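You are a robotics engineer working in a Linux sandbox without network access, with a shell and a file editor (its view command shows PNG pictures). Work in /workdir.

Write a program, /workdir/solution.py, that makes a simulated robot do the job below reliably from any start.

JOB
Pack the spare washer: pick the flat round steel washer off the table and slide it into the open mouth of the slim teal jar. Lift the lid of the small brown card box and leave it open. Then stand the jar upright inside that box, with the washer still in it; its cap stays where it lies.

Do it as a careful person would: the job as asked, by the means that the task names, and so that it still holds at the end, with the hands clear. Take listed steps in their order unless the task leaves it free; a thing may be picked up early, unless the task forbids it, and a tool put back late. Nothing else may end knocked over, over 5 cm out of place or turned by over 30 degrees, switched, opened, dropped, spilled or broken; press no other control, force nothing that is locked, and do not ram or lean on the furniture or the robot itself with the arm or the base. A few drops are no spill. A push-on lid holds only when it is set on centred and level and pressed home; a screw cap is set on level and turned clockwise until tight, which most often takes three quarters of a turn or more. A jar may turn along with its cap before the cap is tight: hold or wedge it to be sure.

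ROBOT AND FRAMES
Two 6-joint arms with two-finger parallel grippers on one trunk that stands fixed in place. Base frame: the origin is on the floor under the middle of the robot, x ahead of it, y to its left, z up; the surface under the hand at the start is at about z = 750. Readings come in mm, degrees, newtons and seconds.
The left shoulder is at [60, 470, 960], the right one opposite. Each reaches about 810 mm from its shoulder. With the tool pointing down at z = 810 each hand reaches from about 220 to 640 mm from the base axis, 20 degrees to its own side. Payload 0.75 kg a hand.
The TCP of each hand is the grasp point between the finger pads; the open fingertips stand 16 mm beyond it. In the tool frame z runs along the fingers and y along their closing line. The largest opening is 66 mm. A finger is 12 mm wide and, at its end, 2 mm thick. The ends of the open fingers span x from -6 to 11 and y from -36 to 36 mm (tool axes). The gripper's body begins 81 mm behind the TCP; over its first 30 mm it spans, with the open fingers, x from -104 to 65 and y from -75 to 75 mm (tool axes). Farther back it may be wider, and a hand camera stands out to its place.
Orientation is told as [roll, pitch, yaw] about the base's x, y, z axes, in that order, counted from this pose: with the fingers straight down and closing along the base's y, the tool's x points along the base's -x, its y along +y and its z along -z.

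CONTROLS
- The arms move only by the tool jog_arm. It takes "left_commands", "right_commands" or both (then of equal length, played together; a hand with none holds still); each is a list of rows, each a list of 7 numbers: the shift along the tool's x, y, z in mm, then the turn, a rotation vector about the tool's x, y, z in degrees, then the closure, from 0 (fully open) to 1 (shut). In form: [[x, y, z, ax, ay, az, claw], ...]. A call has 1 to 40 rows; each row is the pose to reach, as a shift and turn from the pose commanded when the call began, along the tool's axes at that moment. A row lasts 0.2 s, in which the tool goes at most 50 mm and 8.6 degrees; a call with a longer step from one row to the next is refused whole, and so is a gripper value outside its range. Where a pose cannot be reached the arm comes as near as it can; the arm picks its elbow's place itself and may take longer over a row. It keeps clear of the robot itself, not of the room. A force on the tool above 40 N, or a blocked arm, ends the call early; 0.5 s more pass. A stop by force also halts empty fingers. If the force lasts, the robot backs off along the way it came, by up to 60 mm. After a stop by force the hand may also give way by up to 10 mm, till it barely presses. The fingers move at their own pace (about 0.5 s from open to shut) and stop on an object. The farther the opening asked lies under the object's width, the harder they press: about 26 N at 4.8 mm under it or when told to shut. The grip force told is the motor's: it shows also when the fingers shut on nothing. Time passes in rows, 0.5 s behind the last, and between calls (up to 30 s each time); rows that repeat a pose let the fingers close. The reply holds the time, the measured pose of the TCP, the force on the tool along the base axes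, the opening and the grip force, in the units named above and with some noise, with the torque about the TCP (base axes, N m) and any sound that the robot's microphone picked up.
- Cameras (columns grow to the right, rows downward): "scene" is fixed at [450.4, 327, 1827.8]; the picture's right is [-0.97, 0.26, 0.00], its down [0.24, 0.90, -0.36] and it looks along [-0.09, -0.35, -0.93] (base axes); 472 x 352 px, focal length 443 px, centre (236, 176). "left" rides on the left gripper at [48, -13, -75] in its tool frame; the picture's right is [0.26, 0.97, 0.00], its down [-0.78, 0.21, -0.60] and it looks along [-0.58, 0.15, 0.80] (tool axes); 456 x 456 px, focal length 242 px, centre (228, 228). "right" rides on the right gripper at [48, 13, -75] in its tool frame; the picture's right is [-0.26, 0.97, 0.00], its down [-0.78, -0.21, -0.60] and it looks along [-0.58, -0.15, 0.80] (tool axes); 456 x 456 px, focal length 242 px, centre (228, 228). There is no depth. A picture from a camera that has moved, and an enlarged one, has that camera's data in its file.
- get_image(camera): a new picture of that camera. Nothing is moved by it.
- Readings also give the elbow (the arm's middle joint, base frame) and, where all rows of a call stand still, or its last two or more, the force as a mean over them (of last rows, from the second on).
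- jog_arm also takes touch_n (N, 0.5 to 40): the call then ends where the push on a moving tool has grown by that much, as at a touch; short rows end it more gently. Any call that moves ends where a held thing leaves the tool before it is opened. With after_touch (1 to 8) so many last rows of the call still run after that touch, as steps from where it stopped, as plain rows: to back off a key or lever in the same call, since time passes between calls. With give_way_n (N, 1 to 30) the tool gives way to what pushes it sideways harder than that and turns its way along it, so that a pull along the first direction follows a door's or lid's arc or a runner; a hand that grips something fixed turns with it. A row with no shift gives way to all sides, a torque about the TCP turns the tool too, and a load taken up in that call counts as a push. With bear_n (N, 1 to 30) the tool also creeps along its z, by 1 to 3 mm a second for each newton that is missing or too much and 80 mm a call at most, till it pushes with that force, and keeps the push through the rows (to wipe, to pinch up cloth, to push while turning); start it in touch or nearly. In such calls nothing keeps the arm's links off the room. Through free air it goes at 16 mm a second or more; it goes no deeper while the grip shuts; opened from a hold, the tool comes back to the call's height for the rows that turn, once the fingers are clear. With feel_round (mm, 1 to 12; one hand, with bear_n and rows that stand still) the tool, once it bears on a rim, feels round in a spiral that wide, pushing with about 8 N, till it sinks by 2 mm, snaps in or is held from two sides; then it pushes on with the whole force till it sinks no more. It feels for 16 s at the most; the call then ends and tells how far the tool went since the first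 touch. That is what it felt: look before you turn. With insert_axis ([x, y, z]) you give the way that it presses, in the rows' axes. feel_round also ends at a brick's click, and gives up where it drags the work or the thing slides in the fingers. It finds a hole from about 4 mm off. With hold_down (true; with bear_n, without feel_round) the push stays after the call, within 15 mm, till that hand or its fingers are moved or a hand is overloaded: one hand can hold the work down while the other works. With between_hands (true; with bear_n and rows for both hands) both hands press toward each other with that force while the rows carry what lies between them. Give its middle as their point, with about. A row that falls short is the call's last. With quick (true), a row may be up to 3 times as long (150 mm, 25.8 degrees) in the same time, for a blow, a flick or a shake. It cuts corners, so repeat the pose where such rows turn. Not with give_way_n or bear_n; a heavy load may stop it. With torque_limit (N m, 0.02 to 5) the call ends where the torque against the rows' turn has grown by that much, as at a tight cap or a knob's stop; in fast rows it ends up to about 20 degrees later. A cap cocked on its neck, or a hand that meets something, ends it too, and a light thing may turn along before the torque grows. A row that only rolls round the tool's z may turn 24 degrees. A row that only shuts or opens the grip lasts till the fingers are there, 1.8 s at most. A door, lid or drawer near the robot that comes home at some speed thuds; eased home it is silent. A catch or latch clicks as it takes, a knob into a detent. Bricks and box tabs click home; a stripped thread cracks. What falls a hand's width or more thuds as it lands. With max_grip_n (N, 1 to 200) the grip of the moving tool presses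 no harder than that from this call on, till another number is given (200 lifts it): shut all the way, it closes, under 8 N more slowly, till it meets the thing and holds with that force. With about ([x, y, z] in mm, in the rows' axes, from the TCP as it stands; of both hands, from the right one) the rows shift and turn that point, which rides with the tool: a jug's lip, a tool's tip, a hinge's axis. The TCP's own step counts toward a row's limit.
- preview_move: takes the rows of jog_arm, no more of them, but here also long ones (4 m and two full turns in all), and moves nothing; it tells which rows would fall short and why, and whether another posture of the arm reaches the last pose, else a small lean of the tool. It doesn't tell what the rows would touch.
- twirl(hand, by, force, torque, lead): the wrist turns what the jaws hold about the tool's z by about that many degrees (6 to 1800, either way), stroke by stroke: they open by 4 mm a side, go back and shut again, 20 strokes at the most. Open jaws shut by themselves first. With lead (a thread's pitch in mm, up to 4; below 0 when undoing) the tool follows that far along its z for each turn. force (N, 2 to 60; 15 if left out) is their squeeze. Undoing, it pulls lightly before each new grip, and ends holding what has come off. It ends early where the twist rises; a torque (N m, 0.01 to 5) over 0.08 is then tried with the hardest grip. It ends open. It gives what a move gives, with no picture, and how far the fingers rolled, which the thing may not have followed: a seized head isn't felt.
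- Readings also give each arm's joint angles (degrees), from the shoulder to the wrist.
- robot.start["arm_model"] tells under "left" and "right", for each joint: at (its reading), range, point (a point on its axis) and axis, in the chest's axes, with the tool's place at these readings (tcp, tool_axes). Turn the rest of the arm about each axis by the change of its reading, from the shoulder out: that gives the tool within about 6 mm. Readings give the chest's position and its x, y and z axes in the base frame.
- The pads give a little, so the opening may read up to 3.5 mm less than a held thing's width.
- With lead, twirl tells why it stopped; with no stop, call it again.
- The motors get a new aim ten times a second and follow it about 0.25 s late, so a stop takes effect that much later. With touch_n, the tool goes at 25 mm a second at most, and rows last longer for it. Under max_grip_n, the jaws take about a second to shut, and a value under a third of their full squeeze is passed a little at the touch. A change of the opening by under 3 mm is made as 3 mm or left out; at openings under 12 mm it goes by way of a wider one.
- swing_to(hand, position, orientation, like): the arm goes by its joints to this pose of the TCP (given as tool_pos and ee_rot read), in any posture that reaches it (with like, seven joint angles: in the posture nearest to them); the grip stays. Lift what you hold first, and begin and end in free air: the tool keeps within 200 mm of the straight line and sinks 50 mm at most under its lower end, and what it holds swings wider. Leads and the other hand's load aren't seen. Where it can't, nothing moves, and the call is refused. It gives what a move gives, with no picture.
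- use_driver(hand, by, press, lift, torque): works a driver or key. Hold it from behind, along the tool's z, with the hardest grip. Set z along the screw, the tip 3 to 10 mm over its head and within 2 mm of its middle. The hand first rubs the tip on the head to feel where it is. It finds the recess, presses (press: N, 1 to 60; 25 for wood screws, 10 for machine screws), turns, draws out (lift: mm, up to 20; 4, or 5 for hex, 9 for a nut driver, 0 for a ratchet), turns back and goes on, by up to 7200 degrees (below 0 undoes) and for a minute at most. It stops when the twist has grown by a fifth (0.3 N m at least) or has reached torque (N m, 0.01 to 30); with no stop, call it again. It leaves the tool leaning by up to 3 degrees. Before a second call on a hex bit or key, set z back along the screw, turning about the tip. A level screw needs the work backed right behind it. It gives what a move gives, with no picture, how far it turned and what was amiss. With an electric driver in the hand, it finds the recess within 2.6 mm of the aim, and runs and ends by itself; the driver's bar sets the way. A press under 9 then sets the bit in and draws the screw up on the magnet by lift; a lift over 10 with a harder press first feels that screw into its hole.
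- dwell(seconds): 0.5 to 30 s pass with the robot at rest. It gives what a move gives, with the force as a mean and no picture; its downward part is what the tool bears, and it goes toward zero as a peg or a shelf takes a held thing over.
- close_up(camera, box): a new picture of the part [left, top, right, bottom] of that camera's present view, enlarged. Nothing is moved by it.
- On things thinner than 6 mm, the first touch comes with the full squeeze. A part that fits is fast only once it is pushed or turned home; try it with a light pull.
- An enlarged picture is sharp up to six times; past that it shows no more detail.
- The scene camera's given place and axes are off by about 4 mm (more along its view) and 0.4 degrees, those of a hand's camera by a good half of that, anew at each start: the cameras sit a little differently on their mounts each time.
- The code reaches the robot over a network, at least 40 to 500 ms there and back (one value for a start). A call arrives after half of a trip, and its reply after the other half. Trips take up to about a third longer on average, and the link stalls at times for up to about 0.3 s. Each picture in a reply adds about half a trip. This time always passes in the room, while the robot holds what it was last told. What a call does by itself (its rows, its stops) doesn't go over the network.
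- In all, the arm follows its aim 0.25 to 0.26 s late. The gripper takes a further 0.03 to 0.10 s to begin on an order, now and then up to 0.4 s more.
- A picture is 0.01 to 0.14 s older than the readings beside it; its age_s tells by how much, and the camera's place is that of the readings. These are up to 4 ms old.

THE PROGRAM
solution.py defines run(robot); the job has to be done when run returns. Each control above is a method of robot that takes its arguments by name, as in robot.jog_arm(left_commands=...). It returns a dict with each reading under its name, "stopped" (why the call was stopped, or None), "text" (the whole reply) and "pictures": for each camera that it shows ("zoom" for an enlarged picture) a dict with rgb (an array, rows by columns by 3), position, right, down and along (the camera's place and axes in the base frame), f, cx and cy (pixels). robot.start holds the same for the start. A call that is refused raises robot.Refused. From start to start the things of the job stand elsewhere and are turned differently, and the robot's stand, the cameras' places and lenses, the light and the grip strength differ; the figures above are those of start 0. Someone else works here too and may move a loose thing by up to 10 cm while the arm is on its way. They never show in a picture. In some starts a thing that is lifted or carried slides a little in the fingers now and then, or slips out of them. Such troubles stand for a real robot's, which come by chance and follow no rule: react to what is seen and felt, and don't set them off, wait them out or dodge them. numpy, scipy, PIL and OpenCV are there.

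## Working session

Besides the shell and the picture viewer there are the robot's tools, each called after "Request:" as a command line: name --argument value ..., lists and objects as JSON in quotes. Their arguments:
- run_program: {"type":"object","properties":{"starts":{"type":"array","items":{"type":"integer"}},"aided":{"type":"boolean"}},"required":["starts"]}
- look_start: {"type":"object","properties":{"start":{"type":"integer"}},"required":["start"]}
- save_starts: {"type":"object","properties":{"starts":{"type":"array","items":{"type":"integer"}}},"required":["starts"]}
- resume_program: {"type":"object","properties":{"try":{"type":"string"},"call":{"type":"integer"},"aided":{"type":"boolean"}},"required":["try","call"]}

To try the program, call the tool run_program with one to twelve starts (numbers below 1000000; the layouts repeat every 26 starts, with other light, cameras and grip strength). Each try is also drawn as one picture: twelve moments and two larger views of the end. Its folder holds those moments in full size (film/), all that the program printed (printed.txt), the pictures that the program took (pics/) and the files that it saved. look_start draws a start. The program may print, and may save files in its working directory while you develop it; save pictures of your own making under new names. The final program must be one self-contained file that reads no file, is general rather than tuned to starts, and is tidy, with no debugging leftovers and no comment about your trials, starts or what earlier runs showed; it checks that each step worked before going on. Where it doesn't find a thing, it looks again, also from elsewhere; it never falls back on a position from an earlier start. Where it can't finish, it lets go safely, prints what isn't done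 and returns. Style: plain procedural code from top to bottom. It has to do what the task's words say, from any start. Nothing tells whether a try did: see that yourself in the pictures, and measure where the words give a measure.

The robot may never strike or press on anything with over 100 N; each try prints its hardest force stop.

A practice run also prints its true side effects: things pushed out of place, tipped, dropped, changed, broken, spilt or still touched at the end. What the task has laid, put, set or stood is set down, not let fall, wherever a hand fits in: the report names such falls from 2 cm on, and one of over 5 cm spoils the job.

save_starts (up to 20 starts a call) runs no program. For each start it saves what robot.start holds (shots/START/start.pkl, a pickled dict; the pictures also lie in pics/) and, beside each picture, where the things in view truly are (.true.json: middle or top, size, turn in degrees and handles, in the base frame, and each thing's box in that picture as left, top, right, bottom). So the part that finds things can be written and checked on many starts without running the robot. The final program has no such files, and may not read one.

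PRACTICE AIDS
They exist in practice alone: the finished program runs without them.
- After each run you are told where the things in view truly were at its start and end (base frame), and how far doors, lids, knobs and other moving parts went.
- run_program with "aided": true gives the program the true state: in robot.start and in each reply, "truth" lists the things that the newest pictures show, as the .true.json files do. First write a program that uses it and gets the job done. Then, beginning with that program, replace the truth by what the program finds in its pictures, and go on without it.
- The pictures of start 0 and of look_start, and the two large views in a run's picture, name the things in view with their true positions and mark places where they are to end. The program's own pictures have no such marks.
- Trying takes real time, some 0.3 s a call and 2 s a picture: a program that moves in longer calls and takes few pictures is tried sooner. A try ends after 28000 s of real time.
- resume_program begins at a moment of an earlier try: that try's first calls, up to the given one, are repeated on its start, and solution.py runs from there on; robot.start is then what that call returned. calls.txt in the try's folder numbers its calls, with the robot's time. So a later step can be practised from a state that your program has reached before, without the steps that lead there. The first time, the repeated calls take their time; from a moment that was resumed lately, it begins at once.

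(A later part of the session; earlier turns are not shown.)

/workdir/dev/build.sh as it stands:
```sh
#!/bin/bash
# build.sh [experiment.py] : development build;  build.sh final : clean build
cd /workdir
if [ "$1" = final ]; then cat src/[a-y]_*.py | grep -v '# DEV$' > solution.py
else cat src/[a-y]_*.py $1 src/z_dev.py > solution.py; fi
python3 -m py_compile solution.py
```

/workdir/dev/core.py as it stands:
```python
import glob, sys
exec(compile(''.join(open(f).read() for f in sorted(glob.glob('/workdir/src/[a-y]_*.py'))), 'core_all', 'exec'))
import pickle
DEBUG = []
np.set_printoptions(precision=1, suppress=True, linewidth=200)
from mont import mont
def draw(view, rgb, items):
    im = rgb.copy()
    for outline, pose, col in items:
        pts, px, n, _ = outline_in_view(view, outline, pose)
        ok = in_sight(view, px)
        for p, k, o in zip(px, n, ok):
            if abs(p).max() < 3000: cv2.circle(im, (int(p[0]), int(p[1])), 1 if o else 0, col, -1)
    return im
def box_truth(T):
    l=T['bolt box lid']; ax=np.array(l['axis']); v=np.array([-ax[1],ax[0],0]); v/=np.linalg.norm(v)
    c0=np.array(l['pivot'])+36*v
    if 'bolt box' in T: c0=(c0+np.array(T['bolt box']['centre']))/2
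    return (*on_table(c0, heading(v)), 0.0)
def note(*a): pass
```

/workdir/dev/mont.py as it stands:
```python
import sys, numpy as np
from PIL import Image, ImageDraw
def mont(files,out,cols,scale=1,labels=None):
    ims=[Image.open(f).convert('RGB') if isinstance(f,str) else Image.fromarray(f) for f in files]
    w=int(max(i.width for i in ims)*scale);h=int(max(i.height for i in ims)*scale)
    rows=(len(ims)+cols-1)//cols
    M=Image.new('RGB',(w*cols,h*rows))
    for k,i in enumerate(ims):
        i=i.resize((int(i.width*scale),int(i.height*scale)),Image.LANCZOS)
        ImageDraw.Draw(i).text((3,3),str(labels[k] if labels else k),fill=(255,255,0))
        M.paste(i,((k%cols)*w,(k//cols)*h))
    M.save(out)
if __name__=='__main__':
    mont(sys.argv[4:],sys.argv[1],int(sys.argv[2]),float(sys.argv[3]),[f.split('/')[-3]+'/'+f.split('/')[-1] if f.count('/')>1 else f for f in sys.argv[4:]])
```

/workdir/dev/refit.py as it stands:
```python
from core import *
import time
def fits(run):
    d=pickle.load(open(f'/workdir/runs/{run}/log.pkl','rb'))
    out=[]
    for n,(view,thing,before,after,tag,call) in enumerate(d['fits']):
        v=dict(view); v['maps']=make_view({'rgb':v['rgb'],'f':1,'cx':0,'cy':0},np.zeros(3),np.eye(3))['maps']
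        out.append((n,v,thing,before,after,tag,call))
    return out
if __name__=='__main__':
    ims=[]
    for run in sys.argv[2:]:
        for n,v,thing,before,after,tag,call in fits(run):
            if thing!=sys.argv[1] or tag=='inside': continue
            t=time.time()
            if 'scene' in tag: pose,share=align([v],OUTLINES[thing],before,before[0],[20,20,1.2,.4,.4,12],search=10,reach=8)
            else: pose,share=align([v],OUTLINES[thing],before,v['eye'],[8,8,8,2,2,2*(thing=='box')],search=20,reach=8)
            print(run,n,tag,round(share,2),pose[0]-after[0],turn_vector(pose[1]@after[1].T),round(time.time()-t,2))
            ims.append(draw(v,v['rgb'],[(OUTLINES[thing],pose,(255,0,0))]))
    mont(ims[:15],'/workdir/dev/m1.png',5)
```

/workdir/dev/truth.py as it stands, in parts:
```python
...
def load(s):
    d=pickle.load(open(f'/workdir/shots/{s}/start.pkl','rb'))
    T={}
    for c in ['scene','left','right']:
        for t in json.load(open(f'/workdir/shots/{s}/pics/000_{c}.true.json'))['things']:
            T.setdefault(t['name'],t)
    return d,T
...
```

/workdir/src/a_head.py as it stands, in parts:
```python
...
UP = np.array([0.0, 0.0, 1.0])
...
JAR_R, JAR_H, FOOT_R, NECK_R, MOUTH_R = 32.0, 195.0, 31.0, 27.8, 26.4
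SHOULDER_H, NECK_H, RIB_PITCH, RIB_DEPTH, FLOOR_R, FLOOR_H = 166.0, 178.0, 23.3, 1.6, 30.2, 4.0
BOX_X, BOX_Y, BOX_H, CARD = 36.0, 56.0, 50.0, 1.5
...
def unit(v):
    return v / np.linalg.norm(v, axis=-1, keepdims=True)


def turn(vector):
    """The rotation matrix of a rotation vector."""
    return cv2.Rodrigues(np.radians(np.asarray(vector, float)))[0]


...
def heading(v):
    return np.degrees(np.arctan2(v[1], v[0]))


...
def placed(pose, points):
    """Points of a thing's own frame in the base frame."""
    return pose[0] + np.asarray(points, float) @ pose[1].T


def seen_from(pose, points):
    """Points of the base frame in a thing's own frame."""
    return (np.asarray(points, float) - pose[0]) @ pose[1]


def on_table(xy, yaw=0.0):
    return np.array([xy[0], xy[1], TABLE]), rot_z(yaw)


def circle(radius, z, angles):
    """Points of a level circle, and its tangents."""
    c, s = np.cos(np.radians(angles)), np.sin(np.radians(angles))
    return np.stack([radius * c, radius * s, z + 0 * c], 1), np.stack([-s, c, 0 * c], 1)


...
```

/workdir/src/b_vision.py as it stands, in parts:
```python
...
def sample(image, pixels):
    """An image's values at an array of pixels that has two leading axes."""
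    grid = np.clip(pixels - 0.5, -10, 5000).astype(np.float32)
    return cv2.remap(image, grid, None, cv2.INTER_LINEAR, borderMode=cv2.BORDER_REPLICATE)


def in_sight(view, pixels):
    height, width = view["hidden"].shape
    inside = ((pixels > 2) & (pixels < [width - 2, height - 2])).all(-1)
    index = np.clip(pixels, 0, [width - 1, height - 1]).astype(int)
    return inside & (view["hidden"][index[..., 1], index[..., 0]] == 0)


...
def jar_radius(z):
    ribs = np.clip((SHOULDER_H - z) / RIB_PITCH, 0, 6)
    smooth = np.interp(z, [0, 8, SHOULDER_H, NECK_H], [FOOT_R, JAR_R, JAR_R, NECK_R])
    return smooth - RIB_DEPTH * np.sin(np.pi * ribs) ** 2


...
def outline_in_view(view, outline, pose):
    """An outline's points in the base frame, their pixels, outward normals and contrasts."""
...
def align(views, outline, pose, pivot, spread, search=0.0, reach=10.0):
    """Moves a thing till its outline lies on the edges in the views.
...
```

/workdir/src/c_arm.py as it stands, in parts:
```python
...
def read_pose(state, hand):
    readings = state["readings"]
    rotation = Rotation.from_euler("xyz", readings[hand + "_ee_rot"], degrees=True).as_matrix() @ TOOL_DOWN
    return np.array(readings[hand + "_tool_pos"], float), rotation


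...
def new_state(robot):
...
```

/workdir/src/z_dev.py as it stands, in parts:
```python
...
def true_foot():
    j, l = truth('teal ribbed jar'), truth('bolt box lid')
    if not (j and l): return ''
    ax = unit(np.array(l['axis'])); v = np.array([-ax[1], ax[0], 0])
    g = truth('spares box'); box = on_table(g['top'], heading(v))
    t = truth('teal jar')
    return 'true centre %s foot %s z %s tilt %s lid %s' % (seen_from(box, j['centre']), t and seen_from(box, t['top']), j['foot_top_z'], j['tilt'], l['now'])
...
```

View /workdir/dev/m2.png

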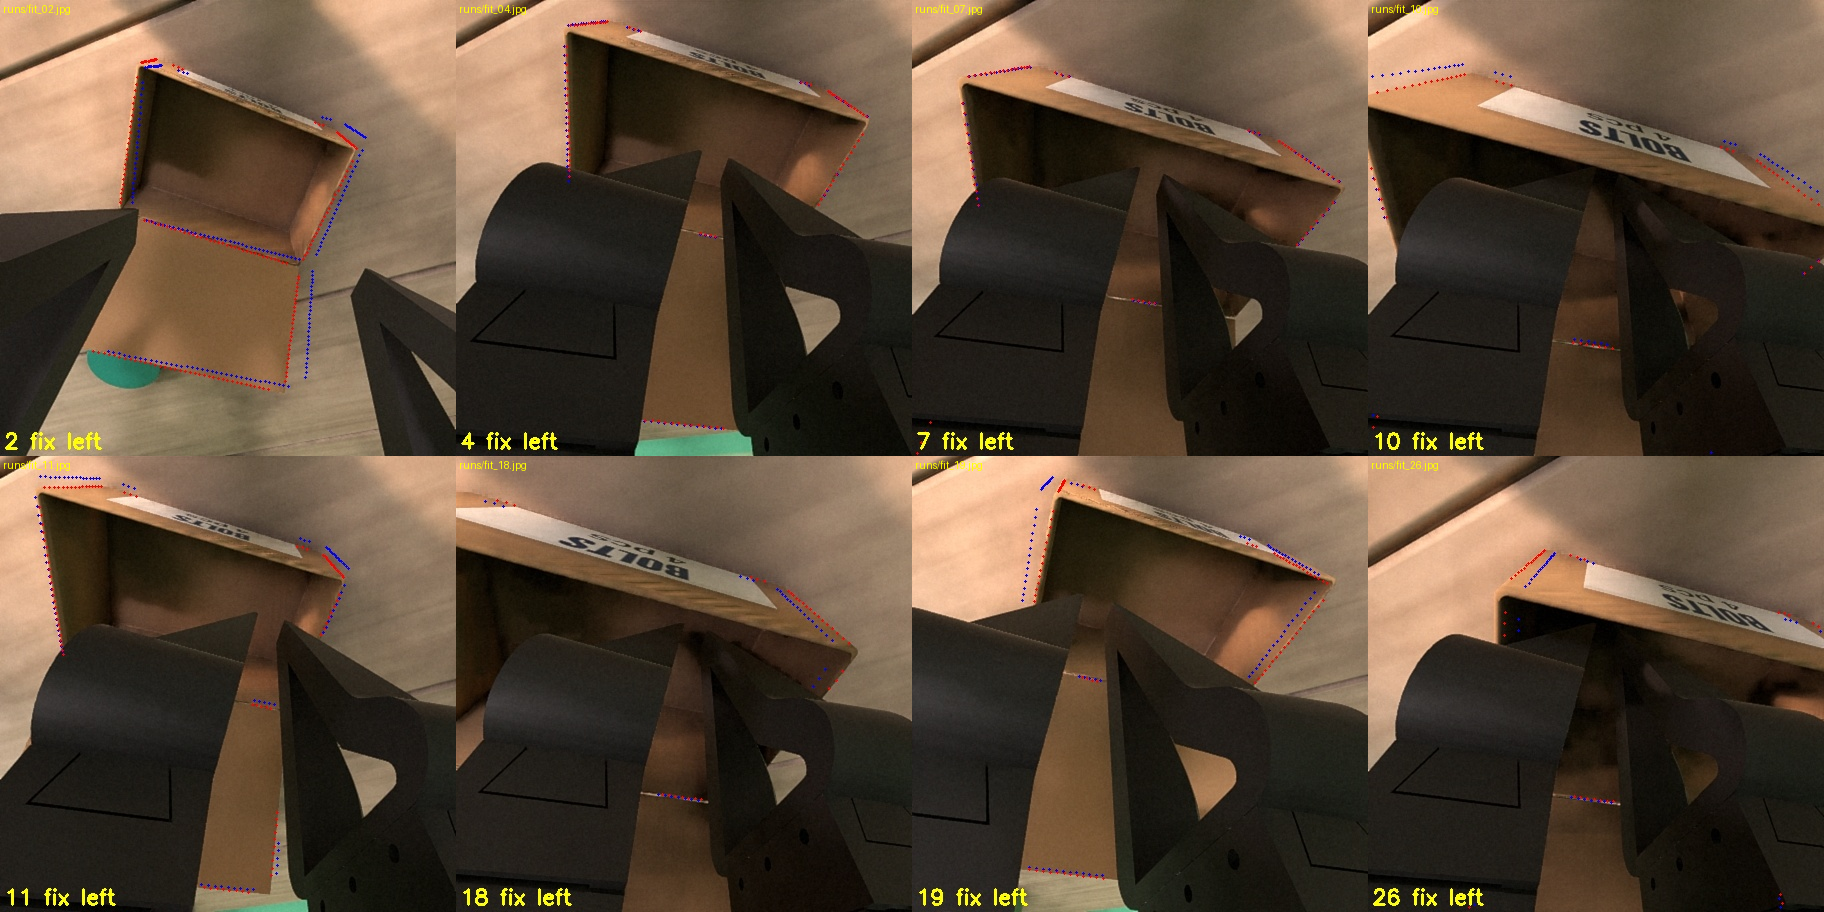

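```bash
cd /workdir && cat > dev/x5.py <<'EOF'
def run(robot):
    state = new_state(robot)
    h = 'left'
    state[h]['claw'] = 1.0
    def show(tag):
        robot.get_image(camera='right')
        print(tag, state['readings']['left_tool_pos'], state['readings']['left_contact_force'], true_foot())
    show('start')
    R = read_pose(state, h)[1]
    down = R.T @ -UP
    still = [[0, 0, 0, 0, 0, 0, 1]] * 10
    for f in (8, 15):
        state['readings'] = robot.jog_arm(left_commands=still, bear_n=f, insert_axis=list(down)); show('bear %d' % f)
    rows = [[0, 0, 0, *(down * a), 1] for a in (3, 6, 9, 6, 3, 0, -3, -6, -9, -6, -3, 0) * 3]
    state['readings'] = robot.jog_arm(left_commands=rows, bear_n=12, insert_axis=list(down)); show('twist')
    state['readings'] = robot.jog_arm(left_commands=[[0, 0, 0, 0, 0, 0, 0]] * 6); show('open')
    state['readings'] = robot.jog_arm(left_commands=[[0, 0, -8 * k, 0, 0, 0, 0] for k in range(1, 10)]); show('back')
    state['readings'] = robot.dwell(seconds=10); show('wait')
EOF
dev/build.sh dev/x5.py
```

```text
(no output)
```

Request:
resume_program --try "015_start10" --call 91 --aided true

```text
start 10: the program ran to its end; ended at 219 s after 17 calls; force stops 0; side effects: none; picture: runs/017_start10/film.png
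truly, at the start (base frame, mm): washer middle [476.0, -170.0, 751.0], turned 74.0 degrees; teal jar top [327.0, 74.0, 754.0], turned 55.0 degrees; bolt box lid middle [566.0, 194.0, 801.0], turned to -0.0 degrees (shut 0.0, open 130.0); teal ribbed jar middle [327.0, 74.0, 847.0], turned 55.0 degrees; spares box top [569.0, 192.0, 754.0], turned -125.0 degrees
truly, at the end (base frame, mm): teal jar top [570.0, 194.0, 776.0], turned 80.0 degrees; bolt box lid middle [616.0, 159.0, 834.0], turned to 121.8 degrees (shut 0.0, open 130.0); teal ribbed jar middle [572.0, 193.0, 869.0], turned 80.0 degrees; spares box top [569.0, 192.0, 754.0], turned -125.0 degrees; bolt box middle [569.0, 192.0, 775.0], turned -125.0 degrees; teal ribbed jar cap middle [700.0, 50.0, 760.0], turned -90.0 degrees; tumbler middle [600.0, 557.0, 796.0], turned -90.0 degrees
truly, parts that move: bolt box lid turns from 0 (shut) to 130 (open) degrees: -0 at the start, -0 to 121.8 on the way, 121.8 at the end
start [571.1, 186.7, 967.1] [12.9, -6.7, 13.3] true centre [ -4.5   2.9 120. ] foot [-1.2  1.6 26. ] z [771.0, 969.0] tilt 2 lid 121.5
bear 8 [571.2, 186.6, 967.1] [10.6, -4.9, 13.7] true centre [ -4.5   2.9 120. ] foot [-1.2  1.6 26. ] z [771.0, 969.0] tilt 2 lid 121.6
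bear 15 [573.2, 185.6, 966.3] [11.5, -7.0, 20.3] true centre [ -5.3   2.3 119. ] foot [-1.2  1.6 26. ] z [770.0, 969.0] tilt 3 lid 121.6
twist [574.8, 186.7, 961.7] [12.1, -7.1, 22.1] true centre [ -5.6   1.  117. ] foot [ 0.  0. 24.] z [767.0, 967.0] tilt 3 lid 121.8
open [569.6, 188.9, 936.8] [2.5, -1.4, 4.1] true centre [ -2.8   0.5 120. ] foot [-0.2 -1.4 26. ] z [771.0, 969.0] tilt 2 lid 121.8
back [533.3, 208.4, 974.9] [16.1, -8.7, -1.6] true centre [ -1.9  -2.5 119. ] foot [ 0.3 -2.2 26. ] z [771.0, 968.0] tilt 2 lid 121.8
wait [533.1, 208.5, 974.7] [16.8, -8.3, -1.8] true centre [ -1.9  -2.5 119. ] foot [ 0.3 -2.2 26. ] z [771.0, 968.0] tilt 2 lid 121.8
```

```bash
cd /workdir/dev && cat > t_prof.py <<'EOF'
from refit import *
Z=[];M=[];M2=[]
for run in sys.argv[1:]:
    for n,v,thing,before,after,tag,call in fits(run):
        if thing!='jar' or not (tag=='watch' or tag=='fix left'): continue
        eye=seen_from(after,v['eye'])
        if (eye[2]-195)/np.hypot(*eye[:2])>2: continue
        pts,px,nr,con=outline_in_view(v,jar_outline,after)
        k=con[:,2]>0
        loc=seen_from(after,pts); sc=v['f']/((pts-v['eye'])@v['axes'][2])
        win=max(3.0,2.0*np.median(sc))
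        off=np.arange(-win-1,win+1.01,.25)
        prof=sample(v['maps'],px[:,None]+nr[:,None]*off[:,None])
        d=prof[:,:-8]-prof[:,8:]; o=off[4:-4]
        m1=o[np.argmax(d[...,2],1)]/sc; m2=o[np.argmax(np.linalg.norm(d*[1,1,1],axis=-1),1)]/sc
        ok=k&in_sight(v,px)&(d[...,2].max(1)>.04)
        side=abs((loc[:,0]*eye[1]-loc[:,1]*eye[0])/np.hypot(*eye[:2]))>25
        print(run,n,tag,'eye',eye,'scale %.1f'%np.median(sc),'teal %.2f any %.2f'%(np.median(m1[ok&side]),np.median(m2[ok&side])))
        if tag=='watch': Z+=list(loc[ok&side,2]);M+=list(m1[ok&side]);M2+=list(m2[ok&side])
Z,M,M2=map(np.array,(Z,M,M2))
for z in range(0,195,3):
    k=(Z>=z)&(Z<z+3)
    if k.sum()>3: print(z+1.5,k.sum(),'model %.2f teal %.2f any %.2f'%(jar_radius(z+1.5),jar_radius(z+1.5)+np.median(M[k]),jar_radius(z+1.5)+np.median(M2[k])))
EOF
python3 t_prof.py 015_start10 015_start3; python3 mont.py m2.png 3 1.4 ../runs/015_start3/fit_{23,25,27,31,51}.jpg ../runs/015_start10/fit_33.jpg
```

```text
015_start10 24 fix left eye [-89.6 105.  329.6] scale 2.4 teal -0.22 any -0.13
015_start10 25 fix left eye [-71.8  86.2 275.4] scale 3.6 teal -0.30 any -0.11
015_start10 26 fix left eye [-74.3  84.5 275.4] scale 3.6 teal -0.30 any -0.11
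015_start10 27 fix left eye [-58.9  62.8 233.7] scale 4.0 teal -0.13 any -0.05
015_start10 29 watch eye [-111.3 -186.   285.6] scale 1.7 teal -0.03 any 0.34
015_start10 31 watch eye [-277.7 -137.8  239.4] scale 1.5 teal -0.19 any -0.04
015_start10 33 watch eye [-276.1 -133.3  245. ] scale 1.6 teal -0.60 any -0.26
015_start10 35 watch eye [-278.1 -135.5  262.4] scale 1.6 teal -0.29 any 0.02
015_start10 37 watch eye [-276.8 -130.4  290.3] scale 1.7 teal -0.39 any -0.09
015_start10 39 watch eye [-279.7 -130.8  290. ] scale 1.7 teal -0.36 any -0.23
015_start3 23 fix left eye [-118.1   85.9  324.1] scale 2.3 teal -0.14 any -0.22
015_start3 24 fix left eye [-91.9  65.9 274.6] scale 3.6 teal -0.09 any -0.10
015_start3 25 fix left eye [-73.4  46.7 235.2] scale 4.0 teal -0.12 any -0.08
015_start3 27 watch eye [ -77.  -171.4  161.6] scale 1.8 teal -0.16 any -0.01
015_start3 29 watch eye [-252.3 -173.2  124. ] scale 1.4 teal -0.18 any 0.00
015_start3 31 watch eye [-256.3 -169.4  134.6] scale 1.4 teal -0.18 any 0.18
015_start3 33 watch eye [-252.2 -170.1  134.4] scale 1.4 teal -0.17 any 0.18
015_start3 35 watch eye [-256.9 -169.6  129. ] scale 1.4 teal -0.18 any 0.18
015_start3 37 watch eye [-256.9 -169.6  129.2] scale 1.4 teal -0.18 any 0.18
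015_start3 39 watch eye [-256.8 -169.5  129.1] scale 1.4 teal -0.18 any 0.18
015_start3 41 watch eye [-256.9 -169.5  130. ] scale 1.4 teal 0.00 any 0.18
015_start3 43 watch eye [-252.2 -168.3  144.2] scale 1.5 teal -0.17 any 0.17
015_start3 45 watch eye [-254.4 -168.9  136.1] scale 1.4 teal 0.00 any 0.35
015_start3 47 watch eye [-254.8 -168.9  135.5] scale 1.4 teal -0.18 any 0.18
015_start3 49 watch eye [-254.7 -168.1  148.7] scale 1.5 teal -0.17 any 0.34
015_start3 51 watch eye [-251.5 -170.8  176.2] scale 1.6 teal -0.00 any 0.46
015_start3 53 watch eye [-256.  -165.7  180.4] scale 1.6 teal 0.01 any 0.48
1.5 90 model 31.19 teal 31.19 any 31.87
4.5 38 model 31.56 teal 31.38 any 33.06
7.5 51 model 31.94 teal 32.15 any 33.00
10.5 24 model 32.00 teal 31.82 any 33.06
13.5 35 model 32.00 teal 32.00 any 32.68
16.5 32 model 32.00 teal 32.16 any 33.83
19.5 29 model 32.00 teal 31.82 any 32.70
22.5 38 model 32.00 teal 31.29 any 32.09
25.5 38 model 32.00 teal 31.08 any 31.20
28.5 46 model 31.85 teal 30.66 any 31.62
31.5 39 model 31.31 teal 30.78 any 32.06
34.5 19 model 30.70 teal 31.24 any 31.72
37.5 28 model 30.40 teal 31.17 any 31.54
40.5 24 model 30.60 teal 31.67 any 32.03
43.5 28 model 31.16 teal 31.86 any 32.17
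46.5 44 model 31.75 teal 31.68 any 32.35
49.5 53 model 32.00 teal 31.29 any 31.84
52.5 49 model 31.75 teal 30.86 any 31.04
55.5 28 model 31.16 teal 30.63 any 30.78
58.5 30 model 30.60 teal 30.93 any 31.43
61.5 25 model 30.40 teal 31.10 any 31.14
64.5 26 model 30.70 teal 31.59 any 31.58
67.5 34 model 31.31 teal 31.73 any 31.84
70.5 43 model 31.85 teal 31.74 any 32.20
73.5 54 model 31.99 teal 31.08 any 31.28
76.5 40 model 31.63 teal 30.90 any 31.12
79.5 33 model 31.01 teal 30.31 any 31.02
82.5 29 model 30.51 teal 30.33 any 30.69
85.5 24 model 30.43 teal 30.78 any 31.22
88.5 31 model 30.83 teal 31.01 any 31.20
91.5 46 model 31.46 teal 31.61 any 31.71
94.5 42 model 31.93 teal 31.66 any 31.84
97.5 50 model 31.94 teal 31.41 any 31.59
100.5 38 model 31.50 teal 30.89 any 31.15
103.5 42 model 30.87 teal 30.52 any 30.70
106.5 28 model 30.45 teal 30.28 any 30.62
109.5 27 model 30.49 teal 30.66 any 30.69
112.5 31 model 30.97 teal 30.97 any 31.15
115.5 46 model 31.60 teal 31.42 any 31.63
118.5 35 model 31.98 teal 31.47 any 31.98
121.5 37 model 31.88 teal 31.35 any 31.52
124.5 39 model 31.36 teal 30.90 any 31.36
127.5 37 model 30.74 teal 30.56 any 30.92
130.5 31 model 30.41 teal 30.41 any 30.58
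133.5 29 model 30.57 teal 30.57 any 30.62
136.5 40 model 31.12 teal 30.95 any 31.13
139.5 37 model 31.72 teal 31.27 any 31.57
142.5 39 model 32.00 teal 31.64 any 31.81
145.5 42 model 31.78 teal 31.59 any 31.69
148.5 33 model 31.21 teal 31.21 any 31.38
151.5 37 model 30.62 teal 30.80 any 30.98
154.5 35 model 30.40 teal 30.57 any 30.58
157.5 34 model 30.67 teal 30.51 any 30.67
160.5 32 model 31.27 teal 30.76 any 31.09
163.5 40 model 31.82 teal 31.29 any 31.34
166.5 53 model 31.82 teal 31.66 any 31.82
169.5 49 model 30.77 teal 31.48 any 31.66
172.5 35 model 29.73 teal 30.34 any 30.57
175.5 37 model 28.68 teal 29.55 any 29.59
178.5 25 model 27.80 teal 28.51 any 28.69
181.5 35 model 27.80 teal 27.80 any 27.95
184.5 35 model 27.80 teal 27.63 any 27.85
187.5 31 model 27.80 teal 27.80 any 27.80
190.5 30 model 27.80 teal 27.80 any 27.93
193.5 41 model 27.80 teal 27.80 any 27.99
```

View /workdir/dev/m2.png

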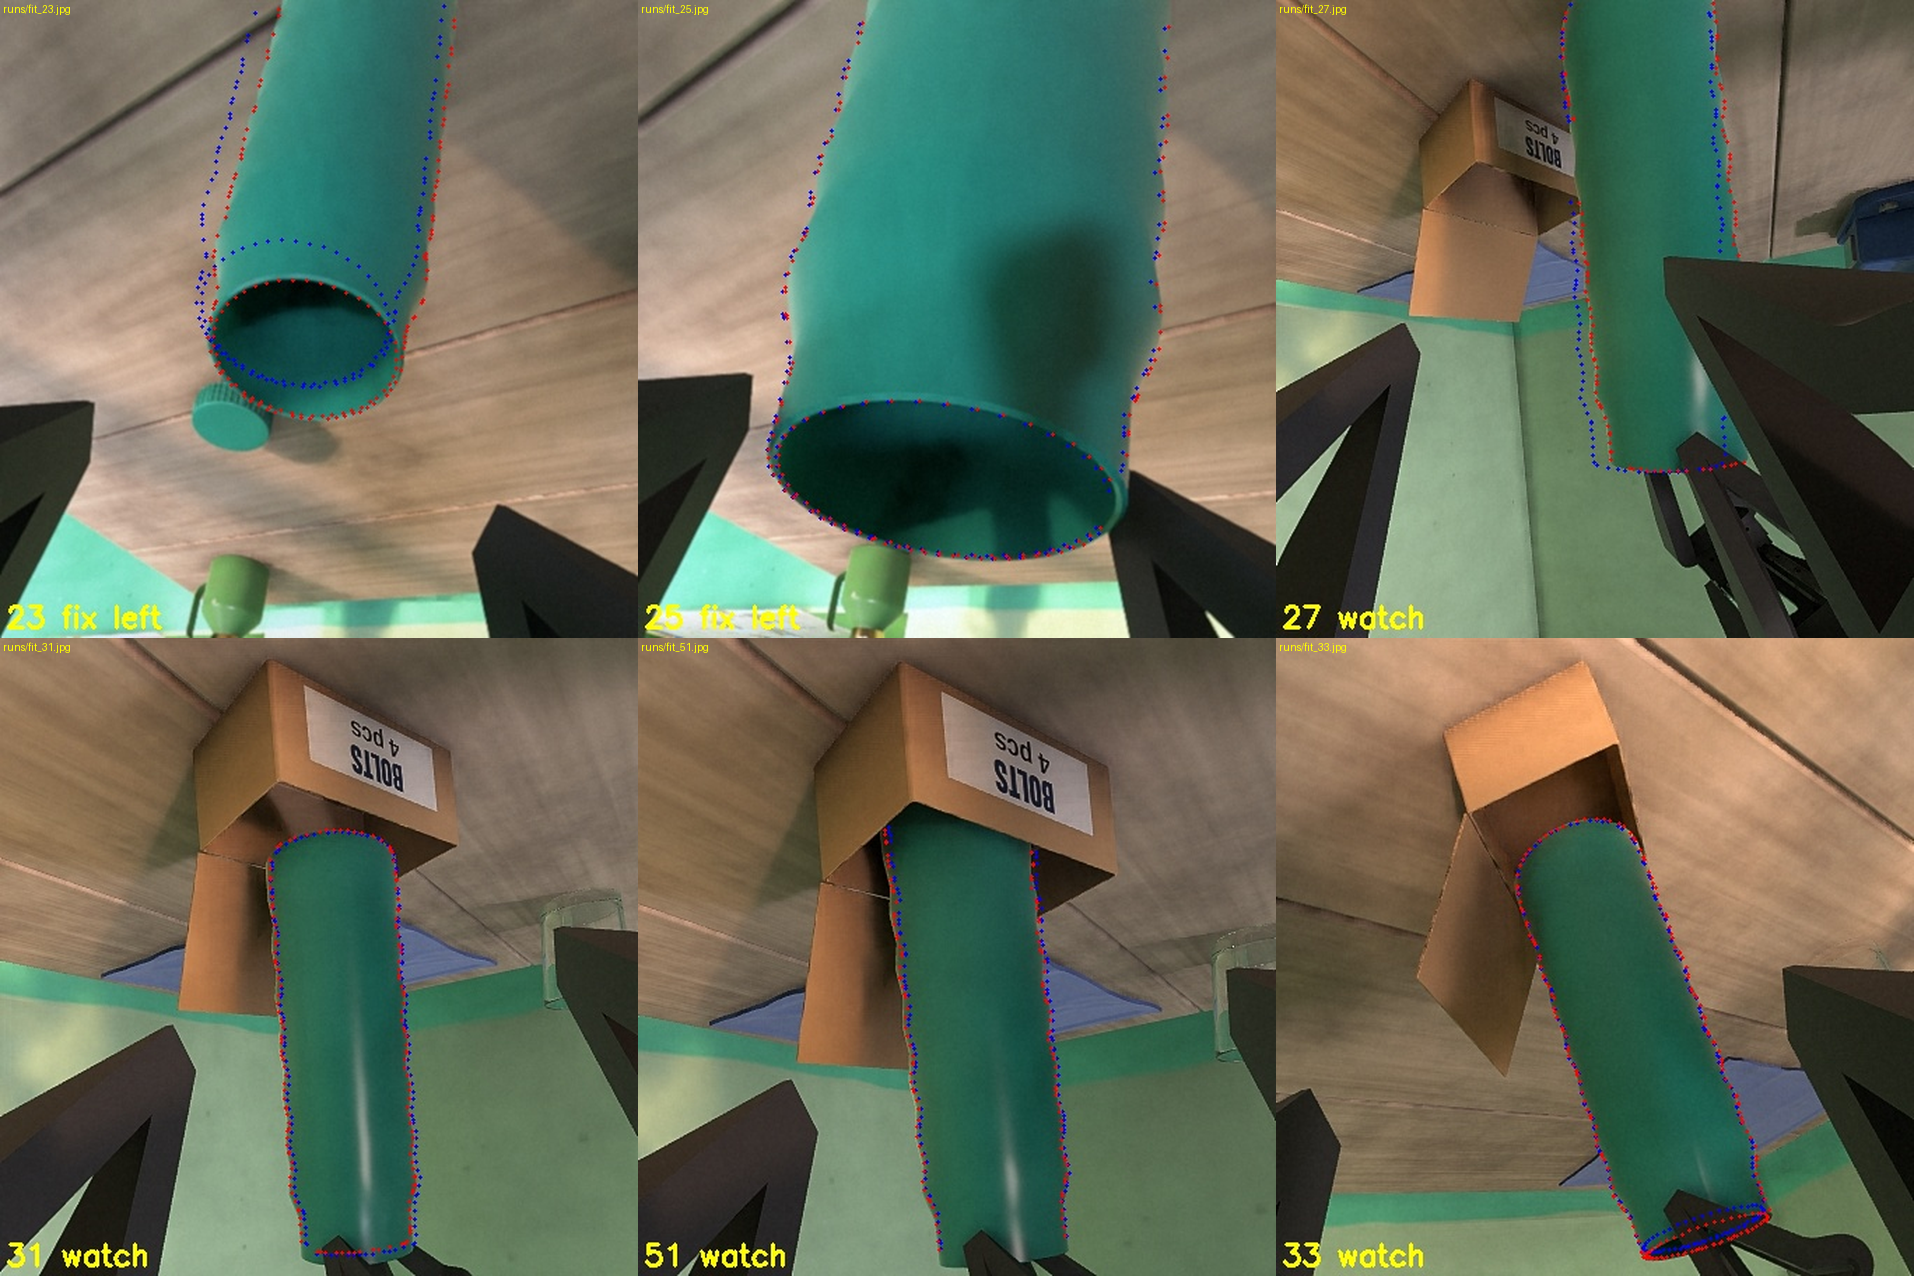

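```bash
cd /workdir && sed -i 's/= 166.0, 178.0, 23.3, 1.6, 30.2, 4.0/= 168.5, 180.0, 25.0, 1.5, 30.2, 4.0/' src/a_head.py && cd dev && cat > t_prof.py <<'EOF'
from refit import *
import core
def truth_at(log,call,name):
    for _,_,r in log[call::-1]:
        for t in r.get('truth') or []:
            if t['name']==name: return t
def true_jar_in_box(log,call):
    j,l,g,t=(truth_at(log,call,n) for n in('teal ribbed jar','bolt box lid','spares box','teal jar'))
    ax=unit(np.array(l['axis'])); box=on_table(g['top'],heading([-ax[1],ax[0]]))
    c,f=seen_from(box,j['centre']),seen_from(box,t['top']); a=unit(c-f)
    return f-4*a,a
if __name__=='__main__':
  Z=[];M=[];M2=[]
  for run in sys.argv[1:]:
    log=pickle.load(open(f'/workdir/runs/{run}/log.pkl','rb'))['log']
    for n,v,thing,before,after,tag,call in fits(run):
        if thing=='box': box=after
        if thing!='jar' or not tag=='watch': continue
        f,a=true_jar_in_box(log,call)
        guess=placed(box,f),box[1]@turn(np.degrees(np.cross(UP,a)))
        after,share=align([v],jar_outline,guess,placed(guess,[0,0,100]),[5,5,5,1.5,1.5,0],0,5)
        eye=seen_from(after,v['eye'])
        pts,px,nr,con=outline_in_view(v,jar_outline,after)
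        k=con[:,2]>0
        loc=seen_from(after,pts); sc=v['f']/((pts-v['eye'])@v['axes'][2])
        win=max(3.0,1.5*np.median(sc))
        off=np.arange(-win-1,win+1.01,.125)
        prof=sample(v['maps'],px[:,None]+nr[:,None]*off[:,None])
        d=prof[:,:-16]-prof[:,16:]; o=off[8:-8]
        m1=o[np.argmax(d[...,2],1)]/sc; m2=o[np.argmax(np.linalg.norm(d*[1,1,1],axis=-1),1)]/sc
        ok=k&in_sight(v,px)&(d[...,2].max(1)>.04)
        side=abs((loc[:,0]*eye[1]-loc[:,1]*eye[0])/np.hypot(*eye[:2]))>25
        print(run,n,round(share,2),'eye',seen_from(box,v['eye']),'teal %.2f any %.2f'%(np.median(m1[ok&side]),np.median(m2[ok&side])),'err',seen_from(box,after[0])-f,(box[1].T@after[1][:,2]-a)[:2]*57)
        Z+=list(loc[ok&side,2]);M+=list(m1[ok&side]);M2+=list(m2[ok&side])
  Z,M,M2=map(np.array,(Z,M,M2))
  print(' '.join('%d:%.1f'%(z+1.5,np.median(M[(Z>=z)&(Z<z+3)])) for z in range(0,195,3)))
EOF
python3 t_prof.py 015_start10 015_start3
```

```text
015_start10 29 0.68 eye [  6.9 306.1 309.5] teal -0.07 any 0.20 err [ 4.1 -5.4 -7.1] [0.5 0.8]
015_start10 31 0.62 eye [  6.6 307.8 310.5] teal -0.18 any 0.00 err [ 1.3 -6.1 -2.6] [0.4 0. ]
015_start10 33 0.59 eye [  6.7 307.2 310.5] teal -0.50 any -0.20 err [ 0.9 -1.6  0.1] [ 0.5 -0.6]
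015_start10 35 0.55 eye [  5.5 307.6 311.1] teal -0.50 any 0.00 err [ 1.1 -1.4  0.4] [-0.1 -0.6]
015_start10 37 0.56 eye [  3.9 307.5 311.1] teal -0.43 any 0.15 err [ 0.7 -0.5  0.5] [ 0.6 -0.7]
015_start10 39 0.57 eye [  3.4 307.3 311.4] teal -0.30 any 0.07 err [ 0.8 -0.5  0.8] [ 0.  -0.5]
015_start3 27 0.72 eye [240.5 191.6 189.5] teal -0.16 any 0.07 err [ 2.8 -0.6 -0.9] [ 1.5 -1.5]
015_start3 29 0.89 eye [236.  194.9 190.8] teal -0.05 any 0.09 err [-4.1 -5.1 -0.7] [1.4 0.1]
015_start3 31 0.9 eye [233.9 196.5 191.9] teal -0.18 any 0.09 err [-3.8 -4.3 -1.3] [1.1 0.2]
015_start3 33 0.87 eye [232.8 197.3 192.6] teal -0.09 any 0.09 err [-4.  -4.8 -0.8] [0.8 0.5]
015_start3 35 0.85 eye [232.5 197.5 193. ] teal 0.00 any 0.09 err [-3.8 -4.5 -1.5] [0.7 0.4]
015_start3 37 0.87 eye [232.2 197.5 193.3] teal -0.09 any 0.18 err [-4.  -4.8 -1.6] [0.7 0.4]
015_start3 39 0.89 eye [232.2 197.5 193.3] teal -0.09 any 0.17 err [-4.1 -4.7 -1.5] [0.7 0.4]
015_start3 41 0.86 eye [232.2 197.5 193.4] teal -0.09 any 0.18 err [-4.1 -4.8 -1.6] [0.7 0.5]
015_start3 43 0.81 eye [232.3 197.2 194.3] teal -0.09 any 0.17 err [-3.  -3.9 -0.6] [-0.1  0.5]
015_start3 45 0.88 eye [232.  197.1 194.5] teal -0.04 any 0.13 err [-3.8 -4.1 -1.1] [0.7 0.4]
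015_start3 47 0.87 eye [232.  197.  194.1] teal -0.09 any 0.18 err [-4.1 -4.9 -0.9] [0.6 0.8]
015_start3 49 0.88 eye [231.8 197.2 194.5] teal -0.17 any 0.17 err [-2.  -3.1 -0.7] [-0.3  0.1]
015_start3 51 0.91 eye [231.1 197.5 194.5] teal -0.15 any 0.31 err [-3.8 -4.5 -2.6] [-0.   0.3]
015_start3 53 0.91 eye [231.1 197.7 194.6] teal -0.08 any 0.23 err [-3.3 -4.1 -2.6] [-0.1  0.2]
1:-0.3 4:0.3 7:0.0 10:0.2 13:-0.3 16:-0.1 19:-0.3 22:-0.4 25:-0.2 28:-0.1 31:0.0 34:0.0 37:0.0 40:-0.2 43:-0.2 46:-0.3 49:-0.3 52:0.0 55:-0.1 58:0.0 61:0.1 64:-0.2 67:-0.1 70:-0.4 73:-0.4 76:-0.2 79:-0.2 82:-0.2 85:-0.2 88:-0.4 91:-0.3 94:-0.4 97:-0.4 100:-0.2 103:-0.1 106:-0.2 109:-0.1 112:-0.1 115:-0.4 118:-0.4 121:-0.4 124:-0.4 127:-0.0 130:-0.1 133:0.1 136:0.0 139:-0.3 142:-0.3 145:-0.3 148:-0.3 151:-0.1 154:-0.1 157:0.2 160:0.3 163:0.0 166:-0.2 169:-0.1 172:-0.1 175:0.1 178:0.2 181:0.2 184:0.1 187:0.0 190:0.3 193:0.2
```

```bash
cd /workdir/dev && python3 - <<'EOF'
from t_prof import *
run='015_start3'
log=pickle.load(open(f'/workdir/runs/{run}/log.pkl','rb'))['log']
F=fits(run); box=F[40][4]; n,v,_,_,after,_,call=F[41]
f,a=true_jar_in_box(log,call); print(f,a, [truth_at(log,call,n) for n in('teal ribbed jar','bolt box lid','spares box','teal jar','bolt box')])
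guess=placed(box,f),box[1]@turn(np.degrees(np.cross(UP,a)))
fit,share=align([v],jar_outline,guess,placed(guess,[0,0,100]),[5,5,5,1.5,1.5,0],0,5)
K=4; im=cv2.resize(v['rgb'],None,fx=K,fy=K,interpolation=cv2.INTER_CUBIC)
for o,p,c in((box_outline,box,(0,0,255)),(jar_outline,guess,(255,255,0)),(jar_outline,fit,(255,0,0))):
    for q in outline_in_view(v,o,p)[1]: cv2.circle(im,(int(q[0]*K),int(q[1]*K)),2,c,-1)
from PIL import Image; Image.fromarray(im[:,400:1400]).save('m1.png')
EOF
```

```text
[ 4.5  6.  60. ] [-0.1 -0.   1. ] [{'name': 'teal ribbed jar', 'centre': [570.0, 324.0, 907.0], 'size': [64.0, 64.0, 195.0], 'yaw': -51.0, 'tilt': 3, 'foot_top_z': [808.0, 1006.0]}, {'name': 'bolt box lid', 'centre': [621.0, 347.0, 835.0], 'handles': [[637.0, 354.0, 868.0]], 'moves': 'turns', 'axis': [-0.34, 0.94, 0.0], 'pivot': [602.0, 341.0, 800.0], 'now': 118.5, 'shut_open': [0.0, 130.0]}, {'name': 'spares box', 'top': [568.0, 328.0, 754.0], 'size': [106.0, 66.0], 'yaw': -70.0}, {'name': 'teal jar', 'top': [566.0, 321.0, 814.0], 'size': [44.0, 44.0], 'yaw': -51.0}, {'name': 'bolt box', 'centre': [568.0, 328.0, 775.0], 'size': [112.0, 72.0, 50.0], 'yaw': -70.0, 'tilt': 0, 'foot_top_z': [750.0, 800.0]}]
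```

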